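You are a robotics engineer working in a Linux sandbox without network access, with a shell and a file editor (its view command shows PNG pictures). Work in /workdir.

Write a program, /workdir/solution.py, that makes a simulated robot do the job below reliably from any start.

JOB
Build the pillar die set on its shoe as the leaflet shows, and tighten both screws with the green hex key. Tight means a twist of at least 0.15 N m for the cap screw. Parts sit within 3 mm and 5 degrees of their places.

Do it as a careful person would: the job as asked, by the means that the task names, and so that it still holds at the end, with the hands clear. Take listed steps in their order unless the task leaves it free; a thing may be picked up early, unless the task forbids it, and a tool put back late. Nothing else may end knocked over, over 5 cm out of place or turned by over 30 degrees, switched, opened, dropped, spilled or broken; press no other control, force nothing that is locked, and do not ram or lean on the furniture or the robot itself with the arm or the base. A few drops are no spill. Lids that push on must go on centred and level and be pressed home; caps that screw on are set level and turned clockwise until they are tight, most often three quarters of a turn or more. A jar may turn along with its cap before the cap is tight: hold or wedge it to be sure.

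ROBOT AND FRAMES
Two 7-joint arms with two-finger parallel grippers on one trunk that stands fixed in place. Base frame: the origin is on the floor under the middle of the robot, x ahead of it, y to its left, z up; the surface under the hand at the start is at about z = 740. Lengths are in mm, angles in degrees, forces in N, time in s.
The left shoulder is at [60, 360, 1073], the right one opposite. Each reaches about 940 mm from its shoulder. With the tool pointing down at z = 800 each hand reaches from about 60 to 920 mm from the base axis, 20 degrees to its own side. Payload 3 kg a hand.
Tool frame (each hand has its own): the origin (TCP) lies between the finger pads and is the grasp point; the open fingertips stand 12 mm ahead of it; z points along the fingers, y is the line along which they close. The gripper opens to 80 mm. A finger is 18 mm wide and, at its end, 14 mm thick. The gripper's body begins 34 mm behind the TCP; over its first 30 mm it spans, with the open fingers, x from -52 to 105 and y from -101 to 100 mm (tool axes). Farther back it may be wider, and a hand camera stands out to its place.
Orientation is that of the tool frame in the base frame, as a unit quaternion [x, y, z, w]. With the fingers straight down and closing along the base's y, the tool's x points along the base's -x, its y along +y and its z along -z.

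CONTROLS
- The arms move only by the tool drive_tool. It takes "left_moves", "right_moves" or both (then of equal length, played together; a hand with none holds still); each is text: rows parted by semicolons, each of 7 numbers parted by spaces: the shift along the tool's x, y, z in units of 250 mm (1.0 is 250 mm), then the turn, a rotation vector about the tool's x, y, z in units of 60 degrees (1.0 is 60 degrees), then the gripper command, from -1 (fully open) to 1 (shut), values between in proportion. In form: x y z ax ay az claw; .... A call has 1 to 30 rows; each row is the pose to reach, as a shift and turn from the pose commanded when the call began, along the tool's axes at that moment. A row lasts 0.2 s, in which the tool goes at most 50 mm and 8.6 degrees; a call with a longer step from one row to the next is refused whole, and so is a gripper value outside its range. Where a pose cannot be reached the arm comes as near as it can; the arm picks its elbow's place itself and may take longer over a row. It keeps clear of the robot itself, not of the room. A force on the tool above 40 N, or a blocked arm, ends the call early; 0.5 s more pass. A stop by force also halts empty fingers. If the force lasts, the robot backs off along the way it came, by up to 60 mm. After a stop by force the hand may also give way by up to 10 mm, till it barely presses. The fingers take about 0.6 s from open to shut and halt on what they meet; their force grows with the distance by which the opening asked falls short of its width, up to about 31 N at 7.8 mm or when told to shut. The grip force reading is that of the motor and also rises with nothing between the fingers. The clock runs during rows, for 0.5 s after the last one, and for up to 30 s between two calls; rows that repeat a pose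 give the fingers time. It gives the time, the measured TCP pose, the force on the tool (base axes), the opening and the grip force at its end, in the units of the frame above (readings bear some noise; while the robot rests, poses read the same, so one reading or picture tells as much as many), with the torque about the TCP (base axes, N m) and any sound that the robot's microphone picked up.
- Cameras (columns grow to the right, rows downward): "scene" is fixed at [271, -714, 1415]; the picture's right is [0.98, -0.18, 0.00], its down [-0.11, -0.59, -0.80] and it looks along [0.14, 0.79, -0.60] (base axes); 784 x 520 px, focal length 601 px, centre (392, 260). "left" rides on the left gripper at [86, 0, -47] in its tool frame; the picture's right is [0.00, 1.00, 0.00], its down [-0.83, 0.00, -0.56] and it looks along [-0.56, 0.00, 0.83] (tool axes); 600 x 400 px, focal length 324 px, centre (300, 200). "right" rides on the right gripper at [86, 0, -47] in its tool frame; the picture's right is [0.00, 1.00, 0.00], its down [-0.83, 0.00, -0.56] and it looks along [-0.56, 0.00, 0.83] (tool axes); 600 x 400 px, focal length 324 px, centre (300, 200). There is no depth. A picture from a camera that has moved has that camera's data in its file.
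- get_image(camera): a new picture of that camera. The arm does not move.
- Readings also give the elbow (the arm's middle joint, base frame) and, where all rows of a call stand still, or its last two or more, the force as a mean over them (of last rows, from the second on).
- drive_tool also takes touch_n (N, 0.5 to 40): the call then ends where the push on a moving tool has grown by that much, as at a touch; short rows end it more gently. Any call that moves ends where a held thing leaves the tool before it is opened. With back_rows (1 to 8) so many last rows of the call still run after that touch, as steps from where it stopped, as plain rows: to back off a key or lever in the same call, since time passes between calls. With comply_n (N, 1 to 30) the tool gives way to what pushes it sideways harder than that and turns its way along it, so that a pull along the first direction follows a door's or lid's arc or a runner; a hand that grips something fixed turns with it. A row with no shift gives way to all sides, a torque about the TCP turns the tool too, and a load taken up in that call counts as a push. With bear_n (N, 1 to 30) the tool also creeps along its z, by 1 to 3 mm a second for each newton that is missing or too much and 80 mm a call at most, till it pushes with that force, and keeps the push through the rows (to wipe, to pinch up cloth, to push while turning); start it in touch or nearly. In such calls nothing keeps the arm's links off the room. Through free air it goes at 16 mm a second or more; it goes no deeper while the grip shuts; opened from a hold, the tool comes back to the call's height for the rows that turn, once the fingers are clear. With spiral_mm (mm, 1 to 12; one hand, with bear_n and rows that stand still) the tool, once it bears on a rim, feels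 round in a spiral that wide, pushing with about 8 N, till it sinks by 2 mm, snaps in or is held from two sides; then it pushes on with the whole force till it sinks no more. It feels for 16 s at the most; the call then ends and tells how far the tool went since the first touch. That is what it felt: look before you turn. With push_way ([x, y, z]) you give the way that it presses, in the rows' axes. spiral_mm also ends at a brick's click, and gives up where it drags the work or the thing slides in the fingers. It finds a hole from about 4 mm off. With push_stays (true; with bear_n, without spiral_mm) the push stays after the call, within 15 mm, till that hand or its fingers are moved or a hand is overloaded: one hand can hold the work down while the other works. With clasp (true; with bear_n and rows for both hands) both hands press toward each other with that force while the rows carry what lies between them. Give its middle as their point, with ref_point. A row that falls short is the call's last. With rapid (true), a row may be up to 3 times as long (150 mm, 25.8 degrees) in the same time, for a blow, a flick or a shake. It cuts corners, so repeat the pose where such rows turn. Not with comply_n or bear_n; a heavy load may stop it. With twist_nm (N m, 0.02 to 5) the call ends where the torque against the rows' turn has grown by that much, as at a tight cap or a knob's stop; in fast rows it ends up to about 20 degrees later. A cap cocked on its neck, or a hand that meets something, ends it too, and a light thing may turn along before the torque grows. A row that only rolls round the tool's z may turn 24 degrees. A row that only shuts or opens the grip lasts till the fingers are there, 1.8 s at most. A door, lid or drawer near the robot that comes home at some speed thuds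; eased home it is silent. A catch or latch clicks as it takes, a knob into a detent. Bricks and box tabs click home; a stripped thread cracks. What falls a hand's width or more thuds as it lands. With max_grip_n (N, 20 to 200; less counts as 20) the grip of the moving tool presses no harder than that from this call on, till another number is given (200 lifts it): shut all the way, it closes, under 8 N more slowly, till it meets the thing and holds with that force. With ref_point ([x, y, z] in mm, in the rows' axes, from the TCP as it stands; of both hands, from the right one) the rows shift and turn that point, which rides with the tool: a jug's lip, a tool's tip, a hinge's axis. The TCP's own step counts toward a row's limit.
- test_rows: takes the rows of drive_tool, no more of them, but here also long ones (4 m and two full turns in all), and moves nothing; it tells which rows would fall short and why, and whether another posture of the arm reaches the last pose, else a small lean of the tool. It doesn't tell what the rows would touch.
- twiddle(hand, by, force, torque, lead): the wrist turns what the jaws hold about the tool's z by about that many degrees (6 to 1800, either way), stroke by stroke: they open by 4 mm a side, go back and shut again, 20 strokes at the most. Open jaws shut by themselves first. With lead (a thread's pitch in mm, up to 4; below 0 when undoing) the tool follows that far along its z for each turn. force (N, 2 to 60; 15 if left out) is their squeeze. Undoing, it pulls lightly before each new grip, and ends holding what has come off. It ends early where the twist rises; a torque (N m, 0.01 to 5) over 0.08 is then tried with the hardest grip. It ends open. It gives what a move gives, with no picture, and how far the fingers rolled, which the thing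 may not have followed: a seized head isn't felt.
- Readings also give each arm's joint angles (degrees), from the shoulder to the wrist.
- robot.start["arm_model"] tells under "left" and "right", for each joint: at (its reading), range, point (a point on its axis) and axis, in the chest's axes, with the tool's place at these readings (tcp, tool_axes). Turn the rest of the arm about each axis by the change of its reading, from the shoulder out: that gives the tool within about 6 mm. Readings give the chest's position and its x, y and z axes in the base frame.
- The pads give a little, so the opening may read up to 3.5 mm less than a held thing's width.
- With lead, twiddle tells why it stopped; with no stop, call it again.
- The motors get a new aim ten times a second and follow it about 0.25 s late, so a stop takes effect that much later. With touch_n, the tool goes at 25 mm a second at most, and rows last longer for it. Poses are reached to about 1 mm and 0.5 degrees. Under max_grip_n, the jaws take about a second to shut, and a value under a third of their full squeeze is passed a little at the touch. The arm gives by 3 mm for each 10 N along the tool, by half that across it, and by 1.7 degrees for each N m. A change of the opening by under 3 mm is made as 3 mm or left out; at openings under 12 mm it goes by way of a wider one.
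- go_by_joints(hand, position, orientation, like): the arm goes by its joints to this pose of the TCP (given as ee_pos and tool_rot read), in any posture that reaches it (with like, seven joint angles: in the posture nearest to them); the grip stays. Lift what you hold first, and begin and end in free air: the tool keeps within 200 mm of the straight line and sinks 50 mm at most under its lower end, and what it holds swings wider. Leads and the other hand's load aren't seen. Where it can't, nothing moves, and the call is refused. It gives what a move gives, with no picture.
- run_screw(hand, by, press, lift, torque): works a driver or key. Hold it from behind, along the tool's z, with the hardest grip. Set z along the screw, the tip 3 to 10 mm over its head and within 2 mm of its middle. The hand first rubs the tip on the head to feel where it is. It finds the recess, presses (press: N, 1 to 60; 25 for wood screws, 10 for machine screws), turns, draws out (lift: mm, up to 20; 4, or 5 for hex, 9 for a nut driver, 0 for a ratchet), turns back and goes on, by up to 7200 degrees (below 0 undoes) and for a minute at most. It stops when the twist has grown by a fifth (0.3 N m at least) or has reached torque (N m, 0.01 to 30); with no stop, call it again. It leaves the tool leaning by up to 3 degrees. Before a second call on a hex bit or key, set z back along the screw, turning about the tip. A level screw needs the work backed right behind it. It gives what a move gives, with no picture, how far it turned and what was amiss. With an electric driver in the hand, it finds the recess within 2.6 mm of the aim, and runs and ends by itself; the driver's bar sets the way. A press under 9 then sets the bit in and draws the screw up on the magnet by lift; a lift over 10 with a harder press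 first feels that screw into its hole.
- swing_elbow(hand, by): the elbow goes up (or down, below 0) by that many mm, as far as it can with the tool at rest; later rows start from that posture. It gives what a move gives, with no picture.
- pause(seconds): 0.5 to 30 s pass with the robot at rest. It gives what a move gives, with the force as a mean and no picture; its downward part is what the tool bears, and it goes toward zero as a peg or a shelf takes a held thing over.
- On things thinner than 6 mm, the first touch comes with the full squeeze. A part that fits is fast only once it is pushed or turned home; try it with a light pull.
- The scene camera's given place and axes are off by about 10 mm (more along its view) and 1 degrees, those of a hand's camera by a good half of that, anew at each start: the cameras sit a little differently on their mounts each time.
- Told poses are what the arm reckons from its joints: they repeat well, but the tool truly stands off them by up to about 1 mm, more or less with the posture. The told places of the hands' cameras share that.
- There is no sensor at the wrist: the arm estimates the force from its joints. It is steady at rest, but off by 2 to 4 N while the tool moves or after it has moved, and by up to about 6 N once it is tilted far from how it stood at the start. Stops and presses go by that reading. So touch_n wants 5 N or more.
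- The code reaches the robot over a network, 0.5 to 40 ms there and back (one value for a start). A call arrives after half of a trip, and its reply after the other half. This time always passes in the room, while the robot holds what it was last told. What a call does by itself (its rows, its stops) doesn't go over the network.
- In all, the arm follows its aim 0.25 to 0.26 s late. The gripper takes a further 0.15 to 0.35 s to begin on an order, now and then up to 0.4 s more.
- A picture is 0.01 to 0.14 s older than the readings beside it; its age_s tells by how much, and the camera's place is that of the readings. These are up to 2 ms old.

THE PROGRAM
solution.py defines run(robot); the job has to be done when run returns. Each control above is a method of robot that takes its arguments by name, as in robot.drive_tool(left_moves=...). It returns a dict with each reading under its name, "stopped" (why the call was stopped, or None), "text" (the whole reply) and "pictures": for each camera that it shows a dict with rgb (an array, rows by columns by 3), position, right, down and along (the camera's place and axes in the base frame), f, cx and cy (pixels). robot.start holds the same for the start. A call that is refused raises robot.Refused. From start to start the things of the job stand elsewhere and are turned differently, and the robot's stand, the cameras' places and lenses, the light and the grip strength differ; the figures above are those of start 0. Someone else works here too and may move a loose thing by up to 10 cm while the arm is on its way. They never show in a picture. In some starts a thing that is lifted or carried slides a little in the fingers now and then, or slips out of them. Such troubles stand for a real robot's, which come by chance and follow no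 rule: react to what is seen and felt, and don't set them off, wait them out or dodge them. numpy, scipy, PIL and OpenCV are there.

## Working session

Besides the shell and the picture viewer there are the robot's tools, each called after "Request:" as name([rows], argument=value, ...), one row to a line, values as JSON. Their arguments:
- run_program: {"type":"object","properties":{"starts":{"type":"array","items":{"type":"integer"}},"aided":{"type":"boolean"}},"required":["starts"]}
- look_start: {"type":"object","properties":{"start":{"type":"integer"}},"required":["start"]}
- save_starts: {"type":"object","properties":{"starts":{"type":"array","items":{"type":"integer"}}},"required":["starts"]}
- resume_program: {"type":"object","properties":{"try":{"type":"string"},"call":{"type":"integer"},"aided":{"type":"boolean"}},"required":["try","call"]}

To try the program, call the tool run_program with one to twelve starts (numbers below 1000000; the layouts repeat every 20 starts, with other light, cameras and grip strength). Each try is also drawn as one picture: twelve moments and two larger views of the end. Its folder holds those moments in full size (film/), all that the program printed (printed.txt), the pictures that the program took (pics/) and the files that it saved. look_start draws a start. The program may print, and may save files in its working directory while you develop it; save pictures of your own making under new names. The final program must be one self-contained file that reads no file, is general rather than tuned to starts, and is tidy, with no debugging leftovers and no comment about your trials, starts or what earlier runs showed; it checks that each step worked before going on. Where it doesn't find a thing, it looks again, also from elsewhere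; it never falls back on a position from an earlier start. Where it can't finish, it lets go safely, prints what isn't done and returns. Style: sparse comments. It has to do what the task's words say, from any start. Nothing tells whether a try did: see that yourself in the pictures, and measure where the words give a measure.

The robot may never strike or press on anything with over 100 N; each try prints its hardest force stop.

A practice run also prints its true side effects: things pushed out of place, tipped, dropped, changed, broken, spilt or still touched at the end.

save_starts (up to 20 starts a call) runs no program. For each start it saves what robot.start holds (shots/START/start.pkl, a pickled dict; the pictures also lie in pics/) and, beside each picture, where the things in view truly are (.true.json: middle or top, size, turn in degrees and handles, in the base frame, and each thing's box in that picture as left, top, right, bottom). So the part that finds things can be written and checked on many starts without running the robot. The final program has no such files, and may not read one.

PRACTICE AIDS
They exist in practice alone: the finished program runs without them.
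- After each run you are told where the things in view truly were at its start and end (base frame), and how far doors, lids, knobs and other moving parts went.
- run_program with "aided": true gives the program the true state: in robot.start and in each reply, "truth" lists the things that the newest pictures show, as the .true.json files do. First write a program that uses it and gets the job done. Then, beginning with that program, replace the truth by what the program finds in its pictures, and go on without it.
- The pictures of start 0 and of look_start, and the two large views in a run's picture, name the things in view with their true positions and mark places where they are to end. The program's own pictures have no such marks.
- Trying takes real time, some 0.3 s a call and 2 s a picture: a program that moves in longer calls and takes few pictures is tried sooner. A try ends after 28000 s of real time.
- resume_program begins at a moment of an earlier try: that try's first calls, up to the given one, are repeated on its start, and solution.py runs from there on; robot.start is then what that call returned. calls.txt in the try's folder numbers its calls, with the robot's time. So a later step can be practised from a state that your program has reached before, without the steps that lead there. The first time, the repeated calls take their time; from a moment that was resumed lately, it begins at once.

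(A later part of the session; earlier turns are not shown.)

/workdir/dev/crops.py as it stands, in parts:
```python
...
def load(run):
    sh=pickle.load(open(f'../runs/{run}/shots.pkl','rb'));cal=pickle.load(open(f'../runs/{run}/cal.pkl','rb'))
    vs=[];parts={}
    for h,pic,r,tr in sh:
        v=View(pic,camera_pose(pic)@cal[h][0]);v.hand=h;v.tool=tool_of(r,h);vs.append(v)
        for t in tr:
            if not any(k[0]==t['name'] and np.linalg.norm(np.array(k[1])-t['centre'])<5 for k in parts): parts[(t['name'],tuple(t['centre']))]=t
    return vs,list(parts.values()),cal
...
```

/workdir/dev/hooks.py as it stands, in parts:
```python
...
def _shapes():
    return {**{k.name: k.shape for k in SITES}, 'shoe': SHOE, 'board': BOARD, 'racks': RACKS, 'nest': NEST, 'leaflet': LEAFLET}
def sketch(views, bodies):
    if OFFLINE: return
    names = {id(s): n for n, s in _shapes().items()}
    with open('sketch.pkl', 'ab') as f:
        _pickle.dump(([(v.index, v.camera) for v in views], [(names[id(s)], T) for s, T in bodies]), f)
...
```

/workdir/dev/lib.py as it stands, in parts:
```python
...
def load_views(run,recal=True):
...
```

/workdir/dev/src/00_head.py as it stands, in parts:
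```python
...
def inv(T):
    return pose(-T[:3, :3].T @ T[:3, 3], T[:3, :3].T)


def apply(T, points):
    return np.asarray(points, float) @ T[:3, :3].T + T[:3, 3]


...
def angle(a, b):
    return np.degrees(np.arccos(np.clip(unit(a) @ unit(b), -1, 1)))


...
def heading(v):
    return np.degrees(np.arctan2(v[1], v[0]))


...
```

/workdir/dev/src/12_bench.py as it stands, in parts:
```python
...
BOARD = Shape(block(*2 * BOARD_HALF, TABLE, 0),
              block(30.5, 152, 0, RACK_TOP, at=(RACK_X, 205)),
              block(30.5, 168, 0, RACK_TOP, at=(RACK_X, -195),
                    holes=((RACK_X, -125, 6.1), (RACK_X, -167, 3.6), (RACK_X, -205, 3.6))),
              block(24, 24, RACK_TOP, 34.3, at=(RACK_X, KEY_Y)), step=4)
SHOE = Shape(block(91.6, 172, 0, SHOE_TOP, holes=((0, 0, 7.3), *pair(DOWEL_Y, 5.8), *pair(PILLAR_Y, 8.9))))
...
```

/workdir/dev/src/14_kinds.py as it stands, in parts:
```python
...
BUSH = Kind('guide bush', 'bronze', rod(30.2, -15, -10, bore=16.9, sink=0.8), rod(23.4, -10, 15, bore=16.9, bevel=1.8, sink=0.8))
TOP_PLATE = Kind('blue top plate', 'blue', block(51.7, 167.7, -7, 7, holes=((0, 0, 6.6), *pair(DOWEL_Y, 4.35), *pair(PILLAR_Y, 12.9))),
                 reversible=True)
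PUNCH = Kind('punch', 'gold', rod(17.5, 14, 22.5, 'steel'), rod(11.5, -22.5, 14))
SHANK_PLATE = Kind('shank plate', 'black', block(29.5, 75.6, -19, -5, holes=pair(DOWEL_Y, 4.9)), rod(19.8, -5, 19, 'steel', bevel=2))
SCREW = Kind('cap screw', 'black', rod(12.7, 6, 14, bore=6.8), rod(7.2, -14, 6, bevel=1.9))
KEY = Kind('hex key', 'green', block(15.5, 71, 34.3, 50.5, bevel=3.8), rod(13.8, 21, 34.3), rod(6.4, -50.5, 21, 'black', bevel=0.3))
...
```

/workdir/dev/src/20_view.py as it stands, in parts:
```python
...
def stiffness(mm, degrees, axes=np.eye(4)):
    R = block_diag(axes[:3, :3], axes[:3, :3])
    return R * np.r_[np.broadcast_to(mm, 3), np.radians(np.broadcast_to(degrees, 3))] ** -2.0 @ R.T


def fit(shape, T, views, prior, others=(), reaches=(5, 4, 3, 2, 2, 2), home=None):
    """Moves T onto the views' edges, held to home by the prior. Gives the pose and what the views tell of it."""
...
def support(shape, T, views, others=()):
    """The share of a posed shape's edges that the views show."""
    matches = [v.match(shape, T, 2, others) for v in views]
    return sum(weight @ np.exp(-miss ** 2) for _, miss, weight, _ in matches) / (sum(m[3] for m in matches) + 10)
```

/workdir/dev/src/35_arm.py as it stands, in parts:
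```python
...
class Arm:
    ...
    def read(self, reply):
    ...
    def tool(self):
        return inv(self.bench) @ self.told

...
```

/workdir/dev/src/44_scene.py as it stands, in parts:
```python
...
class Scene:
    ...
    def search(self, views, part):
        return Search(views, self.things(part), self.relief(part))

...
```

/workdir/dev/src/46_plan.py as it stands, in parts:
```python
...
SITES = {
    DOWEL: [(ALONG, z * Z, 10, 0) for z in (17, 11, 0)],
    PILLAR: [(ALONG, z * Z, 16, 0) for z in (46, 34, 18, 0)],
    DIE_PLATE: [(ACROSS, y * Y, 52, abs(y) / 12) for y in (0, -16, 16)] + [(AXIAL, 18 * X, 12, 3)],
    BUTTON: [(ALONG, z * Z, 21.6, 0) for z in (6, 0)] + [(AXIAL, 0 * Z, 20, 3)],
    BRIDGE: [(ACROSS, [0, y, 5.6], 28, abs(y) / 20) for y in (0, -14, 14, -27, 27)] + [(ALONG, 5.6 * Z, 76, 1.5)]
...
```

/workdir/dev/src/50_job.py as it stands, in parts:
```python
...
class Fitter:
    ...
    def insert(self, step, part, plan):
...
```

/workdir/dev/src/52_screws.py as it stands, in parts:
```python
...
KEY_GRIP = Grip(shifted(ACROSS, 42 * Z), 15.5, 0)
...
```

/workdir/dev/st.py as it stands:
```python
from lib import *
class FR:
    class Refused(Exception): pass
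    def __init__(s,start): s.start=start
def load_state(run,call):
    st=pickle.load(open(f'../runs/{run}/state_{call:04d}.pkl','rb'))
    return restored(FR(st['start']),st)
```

```bash
cd /workdir/dev && cat > /tmp/b.py <<'E'
import re,glob,numpy as np
for f in sorted(glob.glob('/workdir/runs/01[6-9]_*/log.txt')):
    L=open(f).read().splitlines(); out=[]
    for l in L:
        m=re.search(r'   key (\S+) \[(.*?)\] (\d+)',l)
        if m:
            p=np.array(m[2].split(),float); out.append('%.2f:%.1f,%.1f,%.1f'%(float(m[1]),p[0],p[1],p[2]-90))
        elif 'PLAN key' in l: out.append('\n   TAKE')
        elif 'S down 40' in l and float(re.search(r'depth (\S+)',l)[1])<2.3: out.append('MISS')
    if out: print(f.split('/')[-2],' '.join(out))
E
python3 /tmp/b.py
```

```text
016_start0 
   TAKE 0.67:0.5,1.0,1.4 0.68:0.4,0.8,1.5 MISS 0.66:0.6,0.6,1.4 0.64:1.0,0.3,1.5 0.72:0.9,-0.1,1.2 0.71:0.8,-0.1,1.4 MISS 0.67:0.7,0.1,1.1 0.68:1.0,0.1,1.3 0.67:1.1,-0.1,1.3 0.68:1.1,0.1,1.3 0.66:1.1,0.1,1.2 0.70:1.4,-0.1,1.0 0.73:1.1,0.4,0.9 0.64:1.1,0.5,1.1 0.64:1.5,0.3,1.1 0.73:1.5,0.2,0.8 0.66:2.1,0.1,1.0 0.68:1.6,0.6,0.9
017_start64 
   TAKE 0.70:1.0,0.1,1.9 0.66:1.1,0.1,1.8 MISS 0.72:1.4,0.1,1.7 0.61:2.4,-0.1,2.1 0.64:1.8,-0.2,1.9 0.68:2.0,-0.2,1.9 0.71:1.9,-0.2,1.7 0.73:2.1,-0.2,1.8 0.71:2.3,-0.1,1.8 0.70:2.4,-0.2,1.8 0.70:2.4,-0.1,1.8 0.71:2.5,-0.1,1.8 0.74:2.1,-0.0,1.5 0.66:2.5,0.0,1.8 MISS 0.73:2.0,-0.1,1.6 MISS 0.62:2.1,-0.6,1.3 MISS 0.73:1.5,0.0,0.6 MISS
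017_start65 
   TAKE 0.67:1.1,1.1,0.2 0.72:2.0,0.6,0.2 0.73:2.0,0.2,0.5 0.74:2.0,-0.1,0.5 0.68:2.5,-0.2,0.5 0.75:2.5,-0.2,0.2 0.73:2.5,-0.3,0.3 0.72:2.5,-0.3,0.3 0.72:2.6,-0.3,0.3 0.70:2.9,-0.3,0.3 0.72:3.1,-0.4,0.3 0.74:2.6,-0.3,0.1 0.68:2.6,-0.3,0.3 0.73:2.6,-0.4,0.4 0.74:2.6,-0.4,0.4 0.75:2.7,-0.3,0.1
017_start67 
   TAKE 0.69:0.2,0.5,2.1 0.67:0.8,0.6,2.1 MISS 0.73:0.8,0.4,1.7 0.63:0.8,0.3,2.1 0.71:0.9,0.4,1.7 0.64:1.2,0.3,2.1 0.67:1.1,0.3,2.0 MISS 0.76:1.2,0.4,1.7 0.69:1.1,0.3,2.0 0.69:1.2,0.3,2.0 0.69:1.3,0.3,2.0 0.67:1.4,0.2,1.9 0.74:1.7,0.3,1.7 0.73:1.4,0.3,1.7 0.64:1.6,0.2,2.0 0.73:1.7,0.3,1.7 0.64:1.9,0.0,1.9 0.65:1.9,0.5,1.8
017_start72 
   TAKE 0.66:1.5,0.8,1.0 0.66:1.6,0.6,1.1 MISS 0.70:1.6,0.5,1.1 0.68:1.7,0.1,1.1 0.68:1.5,-0.1,1.2 0.71:1.7,-0.1,1.0 0.64:1.7,-0.1,1.1 0.66:1.6,-0.0,1.2 0.64:1.4,-0.1,1.2 0.68:1.4,-0.1,1.1 0.69:1.3,-0.1,1.2 0.67:1.2,-0.6,1.1 0.71:-0.6,0.4,1.2 0.68:-0.1,0.4,1.2 0.70:-0.3,0.2,0.9 0.70:-0.4,-0.1,1.0 0.71:-0.2,-0.2,1.0 0.68:1.5,0.4,0.6
017_start73 
   TAKE 0.61:0.5,-0.5,1.8 0.72:0.6,-0.3,1.8 MISS 0.75:0.7,0.2,1.8 0.64:0.9,0.1,1.9 0.62:0.9,0.1,1.8 0.72:1.1,0.1,1.7 MISS 0.76:1.0,0.4,1.7 0.73:1.2,0.1,1.5 0.69:1.4,-0.0,1.5 0.72:1.6,-0.1,1.5 0.73:1.8,-0.3,1.4 0.68:2.4,-0.5,1.3 0.71:3.6,0.0,1.1 0.65:3.7,0.1,1.1 0.65:3.9,-0.2,1.0 0.71:4.3,-0.3,0.8 0.71:4.8,-0.2,0.8 0.71:4.4,0.3,0.6
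017_start74 
   TAKE 
   TAKE 0.67:-0.2,0.1,1.6 0.69:1.0,0.1,2.0 0.76:0.6,-0.1,1.3 0.67:0.5,-0.4,1.7 0.69:0.4,-0.3,1.7 MISS 0.74:0.6,-0.2,1.4 0.70:0.8,-0.5,1.7 0.68:0.8,-0.4,1.7 0.72:0.9,-0.5,1.7 0.75:1.3,-0.5,1.3 0.76:1.7,-0.5,1.3 0.78:1.1,-0.2,1.3 0.67:0.9,-0.2,1.7 0.75:1.2,-0.6,1.2 0.67:1.4,-0.6,1.5 0.65:1.7,-0.6,1.5 0.72:1.6,-0.1,1.4
017_start78 
   TAKE 0.65:1.2,0.7,1.8 0.63:1.5,0.4,1.8 0.65:1.8,-0.0,1.8 0.64:2.3,-0.3,1.7 0.65:1.8,-0.3,1.5 0.65:2.3,-0.6,1.5 0.67:3.0,-0.9,1.4 0.64:3.2,-0.7,1.4 0.66:3.7,-1.0,1.2 0.66:4.3,-1.0,1.2 0.67:2.6,-0.2,1.1 0.62:4.4,-0.2,1.6 0.61:4.3,-0.5,1.0 0.61:4.3,-0.5,1.0 0.67:4.5,-0.9,1.0
018_start82 
   TAKE 0.67:0.1,-0.7,0.8 0.75:0.4,-0.3,0.7 MISS 0.71:0.4,-0.2,0.9 0.58:0.5,-0.3,0.8 0.59:0.5,-0.1,0.9 0.74:0.4,-0.1,0.6 0.69:0.5,-0.2,0.7 0.68:0.5,-0.2,0.8 0.70:0.6,-0.1,0.7 0.70:0.7,-0.1,0.6 0.69:0.7,-0.2,0.5 0.72:-0.7,-0.1,0.3 0.63:-0.8,0.0,0.7 0.58:-0.3,-0.1,0.7 0.59:-0.1,-0.0,0.4 0.75:0.2,-0.4,0.1
018_start86 
   TAKE 0.67:0.7,0.2,2.0 0.69:1.1,0.2,1.6 0.70:1.2,-0.0,1.6 0.72:2.0,-0.3,1.4 0.70:3.7,-0.6,1.1 0.74:3.2,-0.4,1.4 MISS 0.77:3.6,-0.3,0.9 0.73:4.1,-0.3,1.2 0.71:4.7,-0.5,1.0 0.72:5.5,-0.5,0.8
018_start90 
   TAKE 0.66:0.8,0.8,1.9 0.68:1.6,0.8,0.5 MISS 0.71:1.7,0.6,0.6 0.73:2.8,-0.1,0.1 MISS 0.73:2.8,0.5,0.3 MISS 0.68:2.7,0.5,0.2 0.75:3.6,-0.0,-0.0 0.69:3.6,0.0,-0.0 MISS 0.77:3.6,0.2,0.1 0.73:4.6,-0.5,-0.3 0.69:5.5,-0.4,-0.5 MISS 0.72:5.6,0.1,-0.5
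018_start97 
   TAKE 0.55:3.3,-0.2,2.1 0.78:0.9,-0.3,1.1 MISS 0.71:0.7,-0.2,1.3 MISS 0.79:0.8,0.0,1.1 MISS 0.69:1.0,0.1,1.1 MISS 
   TAKE 
   TAKE 0.63:2.6,-1.4,0.8 0.81:1.7,-1.0,0.1 0.64:1.5,-0.6,0.4 MISS 0.73:1.8,-0.4,0.2 0.67:1.8,-0.3,0.3 0.76:1.6,-0.3,0.2 0.75:1.7,-0.3,0.1 0.79:1.8,-0.3,0.1 0.79:1.8,-0.3,0.1 0.80:1.9,-0.3,0.1 0.80:1.8,-0.4,0.0 0.79:1.8,-0.4,0.0 0.71:1.1,0.2,0.1 0.64:1.4,0.2,0.3 0.61:1.6,0.1,0.4 0.64:1.6,-0.0,0.2 0.58:-0.2,-0.1,0.0 MISS 0.72:1.3,-0.1,-0.0 MISS 0.66:1.3,-0.1,0.3 0.72:1.0,0.3,0.0
019_start100 
   TAKE 0.59:4.1,-0.9,2.3 0.57:1.8,-0.6,2.1 MISS 0.66:1.7,-0.3,1.8 MISS 0.67:1.1,-0.4,2.0 0.65:1.7,-0.1,1.9 0.62:1.7,0.0,2.2 0.68:2.1,0.0,1.7 0.63:2.0,0.1,2.0 0.65:2.0,0.2,1.9 0.65:2.0,-0.0,1.9 0.65:2.1,0.1,1.8 0.64:2.1,0.2,1.8 0.65:2.0,0.2,1.8 0.65:2.2,0.2,1.8 0.69:1.7,0.2,1.6 0.63:1.5,0.2,2.0 0.64:1.5,0.1,2.1 0.62:1.8,0.1,1.9 0.66:1.4,0.3,1.8
019_start101 
   TAKE 0.64:2.1,0.0,2.0 0.56:-0.3,1.0,2.0 MISS 0.71:0.9,0.1,1.7 MISS 0.63:2.4,0.3,2.0 0.62:-0.5,0.3,2.0 MISS 0.71:0.7,0.3,1.6 MISS 0.80:1.2,0.1,1.0 MISS 0.69:0.8,0.1,1.4 MISS 0.66:0.9,0.3,1.8 0.65:0.9,0.2,2.1 0.75:1.1,0.2,1.1 0.79:1.3,0.2,1.1 0.73:1.0,0.2,1.7 0.76:1.1,0.2,1.2 0.77:1.2,0.2,1.1 0.77:1.2,0.2,1.1 0.81:1.3,0.2,1.1 0.73:1.1,0.1,1.7 0.70:1.4,0.3,1.6 0.65:2.0,0.2,2.1 MISS 0.69:1.6,0.2,1.4 0.80:1.9,0.2,1.1 0.66:1.8,0.2,1.7 0.69:2.2,0.1,1.4
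019_start103 
   TAKE 0.64:0.3,0.9,1.4 0.70:0.6,0.6,0.8 0.74:0.5,0.3,1.1 0.73:0.7,0.1,1.1 0.74:0.8,0.1,1.2 0.72:0.9,0.1,0.8 0.75:0.9,0.1,0.9 0.73:0.8,0.1,1.1 0.71:0.9,0.0,1.2 0.71:1.1,-0.5,1.2 0.73:0.8,-0.2,1.1 0.71:3.3,-0.2,0.4 0.74:3.1,-0.2,0.4 0.75:3.2,-0.1,0.6 0.66:3.4,-0.4,0.4 0.71:2.9,0.3,0.2
019_start106 
   TAKE 0.61:1.0,0.1,1.8 0.68:0.9,0.1,1.2 MISS 0.73:0.8,0.1,1.0 0.67:0.6,-0.5,1.2 MISS 0.72:0.7,-0.2,1.1 MISS 0.63:0.7,0.0,1.7 0.70:0.9,-0.1,1.2 0.68:0.6,-0.6,1.2 0.77:1.0,-0.5,0.5 MISS 0.73:0.8,-0.1,0.9 0.70:0.8,-0.5,1.2 0.69:0.6,-0.6,1.3 0.70:0.6,-0.6,1.2 0.69:0.5,-0.6,1.3 0.73:0.8,-0.8,0.9 0.75:0.2,-0.3,0.5 0.70:-0.2,-0.3,0.8 0.70:-0.2,-0.4,0.8 0.73:-0.2,-0.5,0.8 0.77:-0.2,-0.6,0.1
019_start111 
   TAKE 0.58:0.8,-1.0,2.2 0.71:0.5,-1.0,0.4 MISS 0.66:0.5,-0.7,0.6 0.52:0.8,1.5,0.5 MISS 0.71:0.4,-0.2,0.6 MISS 0.64:-1.9,-0.1,2.5 0.58:0.3,-0.2,0.7 0.49:1.2,1.7,0.4 MISS 0.69:0.6,0.1,0.5 MISS 0.64:-0.9,0.2,2.4 0.55:0.5,0.1,0.6 0.47:1.2,2.0,0.4 MISS 0.71:0.6,0.1,0.6 MISS 0.56:-0.4,0.2,2.2 0.54:0.5,0.0,0.7 0.68:0.6,0.0,0.3 0.60:0.6,0.1,0.5 0.59:0.7,0.0,0.5 0.58:0.7,0.0,0.5 0.59:0.7,0.1,0.5 0.59:0.7,0.0,0.5 0.71:0.6,-0.1,0.2 0.71:0.4,-0.1,0.1 0.54:0.7,1.8,0.3 MISS 0.70:0.3,-0.1,0.6 MISS 0.53:3.8,0.6,1.8 0.55:0.1,-0.0,0.6 MISS 0.72:0.1,-0.0,0.6 MISS 
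   TAKE 0.53:3.9,-0.6,1.9 0.60:1.8,-0.8,0.5 0.58:1.2,-0.8,0.4 MISS 0.72:1.5,-0.6,0.5 MISS 0.56:2.3,0.1,1.8 0.56:1.6,-0.3,0.5 0.55:-0.1,1.3,0.3 MISS 0.72:1.5,-0.1,0.5 MISS 0.55:3.1,0.2,1.9 0.53:1.3,1.7,0.4 MISS 0.71:1.2,0.3,0.4 MISS 
   TAKE 0.50:4.7,1.6,2.7 0.57:0.9,0.7,1.7 MISS 0.69:0.7,0.5,1.6 MISS 0.56:0.4,0.6,2.8 0.53:1.1,0.6,1.7 0.71:1.1,0.2,1.2 0.54:0.9,0.2,1.6
019_start115 
   TAKE 0.67:1.7,0.7,2.3 0.65:0.0,0.3,2.1 MISS 0.76:-0.0,0.2,2.0 MISS 0.57:1.0,0.4,2.0 0.66:-0.0,0.1,2.1 0.66:-0.4,-0.6,2.0 MISS 0.75:-0.7,-0.4,1.9 MISS 0.67:-0.8,-0.1,2.1 0.65:-1.0,-0.1,1.9 0.63:-0.1,-0.6,1.8 0.74:-0.5,-0.5,1.5 0.68:0.1,-0.7,1.6 0.72:-0.1,-0.4,1.6 0.71:-0.2,-0.6,1.6 0.69:-0.1,-0.7,1.5 0.70:-0.1,-0.4,1.4 0.74:-0.7,0.4,0.8 0.62:-0.9,0.3,1.1 0.64:-0.1,-0.7,0.9 0.64:0.4,-0.7,0.8 0.68:1.9,-0.7,0.5 0.70:4.0,0.1,-0.4
019_start116 
   TAKE 0.70:1.2,1.4,1.0 0.74:1.7,0.8,1.3 0.72:2.1,0.1,0.9 0.72:2.2,-0.1,0.9 0.72:2.1,-0.0,1.3 0.68:2.3,0.0,1.3 0.67:2.2,0.0,1.3 0.67:2.3,0.1,1.3 0.73:2.3,-0.1,1.3 0.73:2.4,-0.0,1.3 0.73:2.0,-0.0,1.3 0.66:1.9,-0.0,1.3 0.72:2.0,-0.2,0.9 0.70:2.2,-0.3,0.9 0.64:2.3,-0.3,1.2 0.71:2.1,0.4,1.2
019_start119 
   TAKE 0.70:1.7,-0.2,1.2 0.72:2.1,-0.1,1.1 MISS 0.74:2.2,0.1,1.1 0.74:2.7,-0.2,0.8 0.74:3.3,-0.2,0.7 0.70:3.2,-0.1,0.9 0.74:3.4,0.1,0.7 0.75:3.7,0.1,0.7 0.74:4.2,0.1,0.5 0.73:4.6,0.1,0.5 0.73:4.9,0.0,0.6 0.77:5.5,0.5,0.5 0.69:5.5,0.4,0.4 0.74:6.2,0.1,0.2 0.74:6.5,-0.1,0.3 0.69:7.3,-0.3,0.2 0.72:7.4,0.0,0.1 MISS 0.26:10.9,-0.5,-2.5 
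   TAKE 0.71:-0.1,-0.1,1.8 0.68:1.3,0.1,2.1 0.72:1.8,-0.0,-0.0 0.73:2.0,0.1,-0.1 0.66:2.9,0.5,-0.1 0.63:4.2,0.4,-0.5 0.57:6.3,0.1,-1.2 MISS 0.64:6.4,-0.1,-7.1 MISS 0.71:6.1,0.2,-7.2 0.76:6.0,0.1,-7.1 MISS 0.69:8.6,0.2,-8.8 MISS 
   TAKE 0.70:0.8,0.7,1.9 0.75:1.0,0.2,1.9 0.73:1.3,-0.0,1.5 0.74:1.6,-0.0,1.5 0.74:1.7,-0.1,1.5 0.74:2.0,-0.0,1.5 0.74:2.2,0.0,1.6 0.75:2.2,0.1,1.6 0.75:2.3,0.2,1.6 0.75:2.4,0.2,1.6 0.75:2.5,0.2,1.6 0.71:2.6,0.2,1.5 0.75:2.6,0.2,1.6 0.73:2.7,0.2,1.6 0.73:2.9,0.2,1.6 0.74:2.9,0.2,1.6 0.74:3.0,0.2,1.6 
   TAKE 0.72:-0.1,1.0,1.8 0.68:0.6,0.8,1.6 0.74:0.7,0.6,1.4 0.76:0.8,0.4,1.5 0.74:0.8,0.3,1.4 0.75:0.9,0.3,1.5 0.75:1.0,0.2,1.5 0.76:1.2,0.2,1.5 0.75:1.2,0.2,1.5 0.70:1.2,0.2,1.6 0.71:1.1,0.2,1.7 0.72:1.1,0.2,1.7 0.67:1.3,0.3,1.7
```

```bash
cd /workdir/dev && export OMP_NUM_THREADS=1 && sed -n 40,60p lib.py; cat > /tmp/k3.py <<'E'
import sys,re,copy; sys.path.insert(0,'/workdir/dev')
from plan3 import *
def as_seen(v,w):
    u=copy.copy(v); u.camera=w.camera; u.screens=w.screens[:2]; return u
for run in sys.argv[1:]:
    allv={v.index:v for v in load_views(run)}
    L=open(f'../runs/{run}/log.txt').read().splitlines(); out=[]; prev=None
    for k,l in enumerate(L):
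        m=re.search(r'   key (\S+) \[(.*?)\] (\d+)',l)
        if m and 'bias' not in L[k+1]:
            i=int(m[3]); a,b=allv[i],allv[i-1]
            if prev is None: prev=inv(KEY_GRIP.tool)
            vs=[a,as_seen(b,a)]
            K=stiffness([1.5,.8,1.5],[1,2,1],a.tool)
            res=[]
            for use in (vs[:1],vs[1:],vs):
                T=fit(KEY.shape,a.tool@prev,use,K,reaches=(8,6,4,3,2,2))[0]
                p=apply(inv(a.tool)@T,KEY.bottom*Z)
                res.append('%.2f:%5.1f,%4.1f,%4.1f'%(support(KEY.shape,T,use),p[0],p[1],p[2]-90))
            prev=inv(a.tool)@T
            print(i,'yaw %4.0f %4.0f'%(heading(a.tool[:3,0]),heading(b.tool[:3,0])),'  '.join(res),' tilt %.1f'%angle(T[:3,2],-a.tool[:3,2]))
        elif 'PLAN key' in l: print(run,'TAKE'); prev=None
E
python3 /tmp/k3.py 019_start111 019_start101
```

```text
            v=View(pic,tool@lens,scr);a=arms.setdefault(r['side'],FakeArm());a.side=r['side'];a.lens=lens;a.bench=bench;a.gain=r['gain']
            v.arm=a;v.told=r['told'];v.index=r['index'];v.tool=tool;out.append(v)
    return out
def truth_of(layout):
    T={}
    for f in glob.glob(_d+f'/../shots/{layout%20}/pics/*.true.json'):
        for t in json.load(open(f))['things']: T[(t['name'],tuple(t['centre']))]=t
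    o=np.array(max((t for t in T.values() if t['name']=='guide pillar'),key=lambda t:t['centre'][1])['centre'])-[102,262,57]
    return [(t['name'],np.array(t['centre'])-o,t['tilt'],t['yaw']) for t in T.values()]
019_start111 TAKE
138 yaw    0  -90 0.65:  0.1,-0.9, 1.1  0.68: -1.0,-0.8, 2.0  0.69:  0.1,-1.0, 0.6  tilt 1.0
140 yaw   30  -40 0.67:  0.2,-0.7, 1.1  0.69:  0.1,-0.7, 0.8  0.71:  0.2,-0.7, 0.8  tilt 0.5
142 yaw   54  108 0.49:  0.7, 1.5, 0.7  0.64:  0.8,-0.2, 0.6  0.63:  0.7,-0.3, 0.6  tilt 0.2
144 yaw   23   14 0.72:  0.3,-0.2, 0.9  0.73:  0.5,-0.3, 0.5  0.76:  0.3,-0.3, 0.7  tilt 0.2
148 yaw   53  -90 0.55:  0.3,-0.2, 0.7  0.60: -0.6,-0.1, 0.9  0.62: -0.1,-0.2, 0.9  tilt 0.3
150 yaw   56  110 0.40:  0.3, 1.2, 1.9  0.70:  0.7, 0.1, 0.5  0.66:  0.7, 0.1, 0.5  tilt 0.0
152 yaw   26   16 0.70:  0.3, 0.0, 1.0  0.72:  0.6, 0.0, 0.5  0.74:  0.5, 0.0, 0.6  tilt 0.2
156 yaw   55  -90 0.52:  0.5, 0.0, 0.8  0.63: -0.0, 0.0, 0.9  0.61:  0.1,-0.0, 0.8  tilt 0.2
158 yaw   54  108 0.42:  0.8, 1.8, 0.7  0.64:  0.8, 0.1, 0.5  0.59:  0.7, 0.1, 0.5  tilt 0.0
160 yaw   24   14 0.71:  0.3, 0.1, 0.9  0.73:  0.5, 0.0, 0.5  0.76:  0.4, 0.0, 0.8  tilt 0.0
164 yaw   53  -90 0.52:  0.3, 0.1, 1.1  0.61:  0.1,-0.0, 0.9  0.59:  0.1, 0.0, 0.9  tilt 0.1
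166 yaw   -0  -90 0.67:  0.5,-0.0, 0.5  0.55: -1.4,-0.1, 0.5  0.64:  0.4,-0.1, 0.5  tilt 0.3
168 yaw   47  101 0.58:  0.4, 0.0, 0.8  0.68:  0.1, 0.0, 0.6  0.67:  0.4, 0.1, 0.9  tilt 0.0
170 yaw   46  101 0.58:  0.3, 0.0, 1.1  0.67:  0.6, 0.1, 1.0  0.66:  0.4, 0.0, 1.1  tilt 0.1
172 yaw   47  101 0.55:  0.3, 0.1, 1.2  0.68:  0.7, 0.1, 1.0  0.64:  0.4, 0.0, 1.1  tilt 0.1
174 yaw   47  101 0.55:  0.2, 0.1, 1.2  0.65:  1.5, 0.2, 1.6  0.65:  0.3, 0.1, 1.2  tilt 0.2
176 yaw   46  100 0.57:  0.1, 0.1, 1.4  0.61:  1.8, 0.2, 1.6  0.62:  0.3, 0.0, 1.2  tilt 0.1
178 yaw   -2   -8 0.68:  0.5,-0.1, 0.4  0.69:  0.4,-0.1, 0.6  0.74:  0.6,-0.1, 0.2  tilt 0.7
180 yaw   -8  -14 0.71:  0.4,-0.1, 0.2  0.69:  0.3,-0.0, 0.2  0.73:  0.3,-0.1, 0.3  tilt 0.8
182 yaw   54  -90 0.51:  0.6, 1.7, 0.3  0.52:  3.0, 0.1, 1.3  0.58:  0.5,-0.1, 0.6  tilt 0.2
184 yaw   24   14 0.70:  0.2,-0.1, 0.8  0.72:  0.3,-0.1, 0.5  0.76:  0.2,-0.1, 0.7  tilt 0.2
188 yaw   54  -90 0.52: -0.0, 0.0, 0.9  0.56:  1.4, 0.2, 1.5  0.60: -0.4, 0.0, 1.0  tilt 0.4
190 yaw   22   13 0.73: -0.1, 0.0, 1.0  0.71:  0.1,-0.0, 0.6  0.77: -0.0,-0.0, 0.8  tilt 0.3
019_start111 TAKE
201 yaw   50  -90 0.62:  0.9,-0.7, 2.0  0.58:  3.9,-0.4, 3.0  0.66:  1.0,-0.7, 2.0  tilt 0.7
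203 yaw   51  -90 0.61:  1.1,-0.5, 2.0  0.60:  1.9,-0.6, 2.3  0.63:  1.3,-0.6, 2.0  tilt 0.8
205 yaw   20   10 0.73:  1.1,-0.5, 1.1  0.70:  1.5,-0.6, 0.7  0.76:  1.4,-0.6, 0.8  tilt 0.5
209 yaw   50  -90 0.54:  1.2,-0.3, 1.1  0.58:  3.2,-0.3, 1.2  0.59:  1.3,-0.3, 1.1  tilt 0.4
211 yaw   55  109 0.54: -0.0, 1.3, 0.3  0.70:  1.8,-0.2, 0.4  0.66:  1.8,-0.2, 0.4  tilt 0.4
213 yaw   24   15 0.73:  1.3,-0.1, 0.8  0.72:  1.6,-0.2, 0.4  0.76:  1.5,-0.2, 0.6  tilt 0.3
217 yaw   54  -90 0.51:  1.7, 1.7, 0.4  0.53:  4.0,-0.0, 1.1  0.61:  1.4,-0.1, 0.6  tilt 0.3
219 yaw   23   14 0.72:  1.0, 0.3, 0.8  0.74:  1.3, 0.2, 0.4  0.76:  1.2, 0.2, 0.5  tilt 0.1
019_start111 TAKE
228 yaw   52  -90 0.53:  0.7, 0.7, 2.1  0.56: -0.1, 0.6, 2.3  0.59:  0.6, 0.7, 2.1  tilt 0.5
230 yaw   22   13 0.70:  0.7, 0.5, 1.7  0.72:  1.1, 0.5, 1.4  0.76:  1.0, 0.4, 1.4  tilt 0.2
234 yaw   53  -90 0.57:  0.8, 0.7, 2.6  0.60:  1.6, 0.2, 1.5  0.57:  1.3, 0.3, 1.9  tilt 0.4
236 yaw   13  127 0.73:  1.1, 0.2, 1.3  0.68:  1.1, 0.2, 1.6  0.75:  1.2, 0.2, 1.3  tilt 0.0
238 yaw   44  -22 0.52:  0.8, 0.2, 1.8  0.69:  0.9, 0.1, 1.4  0.63:  0.9, 0.1, 1.6  tilt 0.0
019_start101 TAKE
129 yaw   60  -75 0.52: -0.3, 1.0, 3.0  0.61:  2.0, 0.0, 2.4  0.61:  0.7, 0.0, 2.1  tilt 0.3
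131 yaw   30   20 0.70:  0.9, 0.1, 1.8  0.75:  1.0, 0.1, 1.6  0.76:  1.0, 0.1, 1.6  tilt 0.3
135 yaw   60  -75 0.62:  0.9, 0.2, 2.0  0.62:  2.5, 0.3, 2.3  0.65:  1.0, 0.2, 1.9  tilt 0.3
137 yaw   29   20 0.69:  0.8, 0.3, 1.8  0.76:  0.9, 0.3, 1.5  0.76:  0.9, 0.3, 1.6  tilt 0.4
139 yaw   11  125 0.78:  1.3, 0.1, 1.0  0.66:  1.1, 0.1, 1.7  0.74:  1.4, 0.1, 1.1  tilt 0.2
141 yaw   41  -29 0.65:  0.8, 0.1, 1.6  0.72:  0.9, 0.2, 1.6  0.72:  0.8, 0.2, 1.6  tilt 0.4
145 yaw   70  -75 0.60:  1.0, 0.2, 2.0  0.63:  1.3, 0.3, 1.9  0.65:  1.3, 0.2, 1.8  tilt 0.2
147 yaw   14  128 0.73:  1.2, 0.2, 1.2  0.72:  0.9, 0.2, 1.8  0.72:  1.0, 0.2, 1.4  tilt 0.5
149 yaw   10  124 0.77:  1.3, 0.2, 1.1  0.72:  1.1, 0.3, 1.7  0.76:  1.3, 0.2, 1.2  tilt 0.4
151 yaw   60  -75 0.65:  0.9, 0.2, 1.9  0.67:  0.7, 0.3, 1.6  0.68:  0.9, 0.3, 1.7  tilt 0.4
153 yaw    5  120 0.74:  1.1, 0.2, 1.2  0.71:  1.1, 0.2, 1.6  0.72:  1.1, 0.2, 1.3  tilt 0.7
155 yaw    3  118 0.74:  1.3, 0.2, 1.1  0.71:  1.2, 0.3, 1.4  0.74:  1.3, 0.3, 1.1  tilt 0.7
157 yaw    3  117 0.74:  1.2, 0.2, 1.1  0.71:  1.3, 0.3, 1.4  0.76:  1.4, 0.2, 1.1  tilt 0.4
159 yaw    3  117 0.79:  1.4, 0.2, 1.0  0.71:  1.3, 0.3, 1.5  0.77:  1.5, 0.2, 1.1  tilt 0.4
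161 yaw   57  111 0.72:  1.3, 0.1, 1.4  0.67:  1.5, 0.1, 1.3  0.70:  1.3, 0.1, 1.5  tilt 0.4
163 yaw   32 -154 0.67:  1.2, 0.3, 2.0  0.69:  1.3, 0.3, 1.8  0.71:  1.2, 0.3, 2.0  tilt 0.3
165 yaw   70  -75 0.60:  1.9, 0.2, 1.8  0.66:  1.5, 0.2, 1.8  0.66:  1.7, 0.2, 1.8  tilt 0.2
167 yaw   41   30 0.65:  1.4, 0.2, 1.7  0.71:  1.6, 0.2, 1.7  0.70:  1.6, 0.2, 1.6  tilt 0.2
169 yaw   10  124 0.77:  1.9, 0.2, 1.1  0.71:  1.6, 0.2, 1.7  0.76:  1.9, 0.2, 1.2  tilt 0.2
171 yaw   64  118 0.66:  1.9, 0.2, 1.3  0.70:  1.8, 0.2, 1.6  0.70:  1.8, 0.2, 1.5  tilt 0.2
173 yaw   29 -158 0.67:  2.2, 0.1, 1.5  0.67:  2.1, 0.1, 1.8  0.70:  2.1, 0.1, 1.7  tilt 0.1
```

```bash
cd /workdir/dev && cat > /tmp/b.py <<'E'
import re,glob,numpy as np
for f in sorted(glob.glob('/workdir/runs/01[7-9]_*/log.txt')):
    L=open(f).read().splitlines(); out=[]
    for l in L:
        m=re.search(r'S down (\d+) tip \[(.*?)\] depth (\S+) F \[(.*?)\]',l)
        if m:
            out.append(('| ' if m[1]=='0' else '')+'%.1f%s'%(float(m[3]),'*' if 'stopped' in l else ''))
        m=re.search(r'S felt tip \[(.*?)\] depth (\S+)',l)
        if m: out.append('felt%.1f'%float(m[2]))
        m=re.search(r'SCREW cap screw on the (\w).* proud (\S+)',l)
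        if m: out.append('(%s%.1f)'%(m[1],float(m[2])))
        elif 'PLAN key' in l: out.append('\n   TAKE')
    if out: print(f.split('/')[-2],' '.join(out).replace(' | ',' '))
E
python3 /tmp/b.py
```

```text
017_start64 
   TAKE (l5.5) 0.2* 0.7* 0.7* (l5.4) 3.9 (l4.3) 4.0 (l3.3) 4.1 (l2.3) (r5.5) 3.5 (r4.4) 4.0 (r3.2) 3.7 (r2.1) 3.4 (r0.9) 3.7 (r0.1) 3.9 (r0.2) (l-0.8) -3.5* -3.5* -3.4* (l-0.8) -3.5* -3.6* 1.3 felt1.7 (l-1.5) 1.0* 0.7* 0.8* felt1.3 (l-1.6) 0.6* 0.5* 0.6* felt1.2
017_start65 
   TAKE (l5.4) 3.3 (l4.7) 4.0 (l3.6) 4.2 (l2.6) (r5.4) -0.3* 3.7 (r4.4) 3.5 (r3.2) 3.5 (r2.1) 3.5 (r1.2) 3.7 (r0.1) 3.6 (r-0.5) (l1.5) 3.3 (l0.8) 3.4 (l0.5) 4.1 (l-0.1)
017_start67 
   TAKE (l5.3) 1.0 1.1* 0.9* (l5.5) 4.4 (l4.5) 3.8 (l3.5) 4.1 (l2.7) (r5.3) 0.7* 1.0* 0.8* (r5.4) 4.5 (r4.4) 3.9 (r3.2) 4.8 (r2.1) 4.4 (r0.9) 4.4 (r0.0) 3.5 (r0.1) (l2.0) 3.3 (l1.3) 4.3 (l0.5) 4.6 (l-0.3)
017_start72 
   TAKE (l5.2) -0.5* -0.1* -0.3* (l4.9) 3.3 (l4.0) 3.4 (l3.2) (r5.2) 3.5 (r4.3) 3.5 (r3.2) 3.4 (r2.5) 3.5 (r1.7) 3.4 (r0.8) 3.2 (r-0.0) 3.6 (r0.3) (l3.1) 3.6 (l2.2) 3.4 (l1.5) 3.3 (l0.5) 3.5 (l-0.1)
017_start73 
   TAKE (l5.4) 0.0* 0.5* 0.3* (l5.2) 3.8 (l4.2) 3.9 (l3.0) (r5.4) 0.1* 0.4* 0.4* (r5.2) 3.7 (r4.1) 3.5 (r3.1) 3.5 (r2.2) 3.5 (r1.4) 3.4 (r0.4) 3.5 (r-0.1) (l2.9) 3.8 (l1.8) 3.8 (l0.9) 3.5 (l0.0) 3.2 (l-0.3)
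017_start74 
   TAKE 
   TAKE (l5.1) 3.8 (l3.9) 3.9 (l3.3) (r5.2) 0.7* 1.4* 1.1 (r5.1) 3.9 (r4.2) 3.9 (r3.0) 3.8 (r1.8) 3.8 (r0.6) 3.7 (r-0.1) 4.1 (r0.1) (l3.0) 4.5 (l2.0) 4.0 (l1.2) 3.4 (l0.2) 4.0 (l-0.1)
017_start78 
   TAKE (l5.6) 4.0 (l4.3) 4.1 (l3.3) (r5.7) 0.4* 0.4* 4.1 (r4.6) 3.9 (r3.3) 3.6 (r2.0) 3.6 (r0.8) 3.6 (r-0.2) 3.2 (r-1.0) (l3.0) 3.7 (l2.0) 3.7 (l1.0) 3.8 (l-0.1)
018_start82 
   TAKE (l5.3) 0.3* 0.2* 0.7* (l5.0) 4.1 (l4.3) 4.3 (l3.2) (r5.5) 0.4* 3.5 (r4.7) 3.8 (r3.3) 3.5 (r2.2) 4.0 (r1.0) 3.6 (r-0.2) 3.7 (r0.6) (l3.1) 4.5 (l2.1) 4.3 (l1.2) 4.1 (l0.1)
018_start86 
   TAKE (l5.5) -0.4* 3.6 (l4.6) 3.5 (l3.5) 3.5 (l2.4) (r5.3) -0.3* -0.1* -0.1* (r5.3) 3.1 (r4.2) 3.5 (r3.1) 3.3 (r2.0) 3.1
018_start90 
   TAKE (l5.1) -1.6* -0.2* 0.9* (l6.4) -0.0* 3.6 (l4.5) 2.2 2.2 -1.3* (l4.1) 1.9 -0.6* -1.6* (l4.7) -1.1* -0.9* 2.8 (l3.1) (r5.2) 1.9 2.2 -1.6* (r6.5) 3.8 (r4.5) 2.4 (r3.3) 2.1 -1.4* -1.5* (r3.9) -1.2* -1.3* 2.5
018_start97 
   TAKE (l5.6) -1.6* -0.0* 0.2* (l6.1) -1.0* -0.7* -0.6* (l5.9) -1.2* -1.5* -1.1* felt0.1 (l5.7) -1.1* -1.2* -1.2* felt0.2 
   TAKE 
   TAKE (l5.4) -1.3* 3.0 (l4.4) 0.0* -0.8* -0.9* (l4.3) -1.1* -1.1* 2.7 (l3.2) (r5.2) -0.8* 3.0 (r4.3) 2.7 (r3.5) 2.8 (r2.5) 2.8 (r1.7) 2.5 (r0.9) 2.7 (r-0.1) 2.5 (r0.1) (l3.2) 2.7 (l2.3) 3.1 (l1.1) 2.7 (l0.1) -2.5* -0.0* 0.2* (l1.9) 0.3* -0.5* 0.9* (l1.0) 3.7 (l0.4)
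019_start100 
   TAKE (l5.7) -0.9* -1.1* -1.1* (l5.5) -1.4* -1.3* -1.5* (l5.9) 0.7* 0.7* 3.7 (l4.7) 3.3 (l3.3) 3.5 (l2.3) (r5.3) -0.1* 3.6 (r3.9) 3.5 (r2.7) 3.4 (r1.5) 3.1 (r0.3) 3.1 (r0.0) 3.6 (r-0.5) (l2.3) 4.2 (l1.2) 4.2 (l0.3) 3.9 (l-0.2)
019_start101 
   TAKE (l5.4) -1.2* -1.2* -1.0* (l5.2) -1.7* 0.0* 0.1* (l5.8) -1.0* -1.0* -0.9* felt-0.8 (l5.5) -1.6* -0.1* 0.1* felt5.4 (l5.8) -0.7* -0.8* -1.0* (l5.2) -1.1* -0.9* -1.0* (l4.7) 4.1 (l3.4) 2.8 (l2.4) (r5.3) 3.6 (r4.0) 3.0 (r3.2) 2.6 (r2.3) 2.6 (r1.4) 2.7 (r0.4) 3.0 (r-0.1) (l2.0) -0.4* -0.3* -0.5* (l2.0) -0.6* -0.6* 2.7 (l1.3) 2.5 (l0.5) 3.3 (l0.1)
019_start103 
   TAKE (l5.5) 3.1 (l4.5) 3.4 (l3.4) 3.0 (l2.6) (r5.7) 3.5 (r4.4) 3.0 (r3.5) 3.3 (r2.5) 3.4 (r1.7) 3.4 (r0.8) 3.3 (r0.1) (l2.3) 2.7 (l1.4) 3.0 (l0.6) 2.9 (l0.1)
019_start106 
   TAKE (l5.3) -0.6* -0.3* -0.2* (l5.3) 3.2 (l4.3) -0.5* -1.1* -0.6* (l4.4) -0.6* -0.4* -0.5* (l4.0) 3.1 (l3.1) (r5.1) -1.3* 2.2 -1.2* (r5.0) 2.6 (r3.9) 3.1 (r2.8) 2.7 (r1.7) 3.0 (r0.6) 2.8 (r0.1) 3.0 (r0.4) (l3.0) 3.0 (l2.2) 3.3 (l1.1) 3.2 (l0.2)
019_start111 
   TAKE (l5.4) 2.0 -0.9* -1.7* (l5.9) -1.1* -1.2* 2.7 (l4.7) -2.6* 0.5* 0.2* (l7.7) 0.8* 1.9 2.2* (l7.6) 4.3 (l4.9) -1.5* -1.4* -1.7* (l7.2) 0.7* 0.8 1.0* (l6.7) 4.1 (l4.2) -1.4* -1.0* -1.0* (l3.5) -0.4* -0.1* -0.3* (l2.7) (r5.2) -1.8* 0.0* 3.7 (r5.5) 3.1 (r3.8) 2.8 (r2.5) 2.4 (r1.1) 2.3 2.3 2.4 (r0.1) 2.3 (r0.3) 2.3 (r0.5) (l2.3) -2.4* -0.0* -0.1* (l4.1) -0.3* 0.8* 1.0* (l2.7) -1.9* -0.2* 0.2* felt0.1 (l4.0) -0.6* -0.4* -0.7* felt-0.7 
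   TAKE (l2.5) (l2.1) -2.6* 0.1* -0.2* (l4.0) -0.6* -0.7* -0.7* (l2.8) 2.7 (l1.5) -2.4* 0.0* 0.0* (l3.1) -0.8* -0.9* -0.8* (l1.8) -1.9* -0.0* -0.1* felt-0.0 (l3.1) -0.8* -0.6* -0.7* felt-0.7 
   TAKE (l1.6) -1.7* -0.1* 0.3* (l2.8) -0.5* -0.6* -0.6* (l1.7) -0.2* 3.5 (l0.3) 2.5 (l0.0)
019_start115 
   TAKE (l5.5) -1.5* 0.0* 0.1* (l6.7) -0.4* -0.4* -0.4* (l5.7) 4.2 (l4.3) -1.1* -1.0* -0.9* (l4.3) -1.3* -1.1* -1.2* (l4.3) 3.7 (l3.1) (r5.3) -0.4* 3.1 (r3.9) 3.0 (r2.7) 2.8 (r1.5) 2.7 (r0.3) 2.6 (r0.1) 3.3 (r0.3) (l2.9) 3.2 (l1.9) 3.4 (l0.7) 3.3 (l0.3) 3.8 (l0.2)
019_start116 
   TAKE (l5.2) 3.8 (l4.1) 3.5 (l3.3) (r5.3) 0.2* 4.0 (r4.1) 3.9 (r2.7) 3.6 (r1.7) 3.8 (r0.5) 3.5 (r0.0) 3.9 (r0.0) (l3.1) 4.0 (l2.1) 3.5 (l1.4) 3.6 (l0.6) 3.9 (l-0.1)
019_start119 
   TAKE (l5.4) -0.3* 0.0* -0.3* (l5.5) 3.8 (l4.1) 3.0 (l3.3) (r5.3) 3.4 (r4.0) 3.0 (r3.1) 2.9 (r2.3) 2.9 (r1.4) 2.8 (r0.3) 2.7 (r0.1) (l3.2) 3.2 (l2.3) 2.9 (l1.3) 2.8 (l0.6) 3.2 (l0.2) -10.0* 1.7 1.9 
   TAKE (l9.9) 10.8* (l8.1) 4.9 (l7.8) 4.2 (l7.4) 4.4 (l7.0) 4.8 (l6.5) -8.6* -3.4* 0.2* (l19.8) -5.2* -0.1* -0.3* (l24.9) -0.8* -0.8* -0.9* felt0.7 (l24.7) -0.9* -0.9* -1.4* felt0.9 
   TAKE (l25.3) 0.1* 4.5 (l24.2) 4.6 (l23.3) 4.5 (l22.6) 4.4 (l21.3) 4.1 (l19.8) 4.2 (l18.9) 3.6 (l18.4) 4.7 (l17.6) 3.8 (l16.7) 4.0 (l15.9) 3.9 (l15.1) 3.9 (l14.5) 4.1 (l13.7) 3.9 (l12.5) 4.1 (l11.6) 3.6 
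   TAKE (l10.2) 4.8 (l8.9) 3.8 (l7.6) 4.4 (l6.8) 3.5 (l6.3) 4.3 (l5.7) 3.0 (l5.2) 3.4 (l4.8) 3.1 (l4.3) 2.6 (l3.9) 2.3 (l3.1) (l3.2) 1.8*
```

```bash
cd /workdir/dev && export OMP_NUM_THREADS=1; for f in ../runs/01[6-9]_*/log.txt; do b=$(grep "   bias" $f | sed -E 's/.*\] (\[.*\])/\1/' | tr '\n' ' '); [ -n "$b" ] && echo $(basename $(dirname $f)) $b; done; grep -il crack ../runs/01*/log.txt ../runs/01*/printed.txt; cat > /tmp/c.py <<'E'
import sys,re; sys.path.insert(0,'/workdir/dev')
from plan3 import *
shapes=_shapes() if '_shapes' in globals() else {**{k.name: k.shape for k in SITES}, 'shoe': SHOE, 'board': BOARD}
for run in sys.argv[1:]:
    allv={v.index:v for v in load_views(run)}
    out=[]
    with open(f'../runs/{run}/sketch.pkl','rb') as f:
        while True:
            try: vs,bodies=pickle.load(f)
            except EOFError: break
            if sum(n=='cap screw' for n,_ in bodies)<2: continue
            views=[]
            for i,cam in vs:
                v=allv[i]; v.camera=cam; views.append(v)
            B=[(shapes[n],T) for n,T in bodies]
            r=[]
            for name in ('blue top plate','shank plate'):
                k=[n for n,_ in bodies].index(name)
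                r.append(support(*B[k],views,B[:k]+B[k+1:]))
            out.append('%d/%d'%(r[0]*100,r[1]*100))
    print(run,' '.join(out))
E
python3 /tmp/c.py 019_start115 019_start119 019_start111 019_start101 019_start100 018_start97
```

```text
016_start0 [-0.18 0.6 -1.07]
017_start64 [ 0.12 -0.37 -1.32]
017_start65 [ 0.08 -0.44 -0.89]
017_start67 [-0.21 -0.16 -1.47]
017_start72 [-0.15 0.82 -0.74]
017_start73 [ 0.19 0.31 -0.98]
017_start74 [ 0.15 0. -1.34]
017_start78 [ 0.01 0.35 -0.19]
018_start82 [-0.09 0.6 -1.85]
018_start86 [ 0.03 -0. -0.59]
018_start90 [-0.01 -0.17 0.34]
018_start97 [ 0.06 2.98 -0.2 ] [ 0.04 0.84 -0.09]
019_start100 [ 0.23 3.76 -0.31] [-0.08 0.4 -0.55]
019_start101 [ 0.08 2.16 -0.18] [ 0.12 2.01 -0.06] [ 0.01 0.51 -0.2 ]
019_start103 [-0. 0.45 -0.15]
019_start106 [ 0.02 0.88 -0.46] [ 0.05 0.82 -0.48]
019_start111 [0.07 0.59 0.49] [-0.07 -0.99 0.81] [-0.03 -0.56 0.53] [-0.02 -0.02 0.21] [0.35 4.63 0.33] [0.22 3.18 0.4 ] [0.07 1.24 0.49] [0.2 2.68 0.35] [0.37 4.12 0.38] [-0.04 -0.24 0.29]
019_start115 [ 0.07 1.98 -0.02] [-0.03 1.78 -0.48] [-0. 0.47 -0.36]
019_start116 [ 0.15 0.83 -1.34]
019_start119 [ 0.01 -0.02 -0.29] [ 0.06 0.36 -0.75] [ 0.02 -0.01 -0.21] [ 0.04 -0.01 -0.3 ] [ 0.03 -0.1 -0.18]
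019_start115 0/0 75/74 75/71 81/73 74/74 85/81 80/74 76/75 71/67 85/82 80/72 76/75 71/67 78/73 73/75 70/73 71/74 71/74 78/75 80/80 72/74 68/66 68/68 77/66 15/16 16/0 16/0 17/0 14/15 13/17 16/12
019_start119 0/0 72/77 72/75 76/74 79/73 73/73 84/82 80/80 77/77 73/72 79/79 78/79 77/79 78/80 73/76 82/79 71/70 80/80 80/79 70/71 15/19 4/0 4/0 23/21 28/22 77/62 82/76 69/73 80/76 16/17 23/22 13/29 20/26 21/17 1/0 2/0 16/37 22/29 21/15 21/16 20/13 35/48 36/49 35/49 35/65 36/73 35/74 35/74 35/73 35/74 36/74 35/73 35/75 0/0 0/0 20/69 26/71 34/75 35/76 35/76 35/74 35/74 35/72 35/73 35/74 34/75 35/74 27/72
019_start111 73/73 73/71 80/71 84/71 80/77 77/63 84/78 80/69 79/70 74/69 84/77 80/73 77/70 76/68 85/79 82/71 78/69 79/73 84/77 84/76 84/76 84/77 85/77 85/78 86/76 75/73 84/77 83/72 77/73 83/77 61/0 52/0 70/0 81/72 81/74 81/72 84/77 82/71 80/71 74/69 84/77 81/75 76/73 84/76 65/0 67/0 82/69 77/73 82/76 81/73 79/72 79/71 84/75 61/0 64/0
019_start101 0/0 0/0 76/76 77/72 79/70 73/72 84/82 78/71 75/71 82/82 79/74 80/80 78/73 70/67 81/77 79/77 67/72 78/78 75/77 74/79 74/81 71/78 80/79 71/68 83/84 81/75 66/69 82/75 72/0 73/0 74/67
019_start100 0/0 78/73 78/75 80/71 78/69 72/73 83/82 77/69 72/74 68/69 72/71 69/71 67/68 69/70 69/71 69/73 67/75 76/74 80/76 69/73 67/68 70/66 73/79 31/0 35/0 78/68
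018_start97 0/0 72/71 74/70 79/71 84/76 82/78 85/84 80/80 66/0 67/0 80/72 83/77 73/72 83/81 72/71 75/70 82/71 83/72 81/72 82/72 81/72 82/72 80/74 76/74 72/70 71/69 72/70 86/83 78/78 79/78 31/0 32/0 82/71
```

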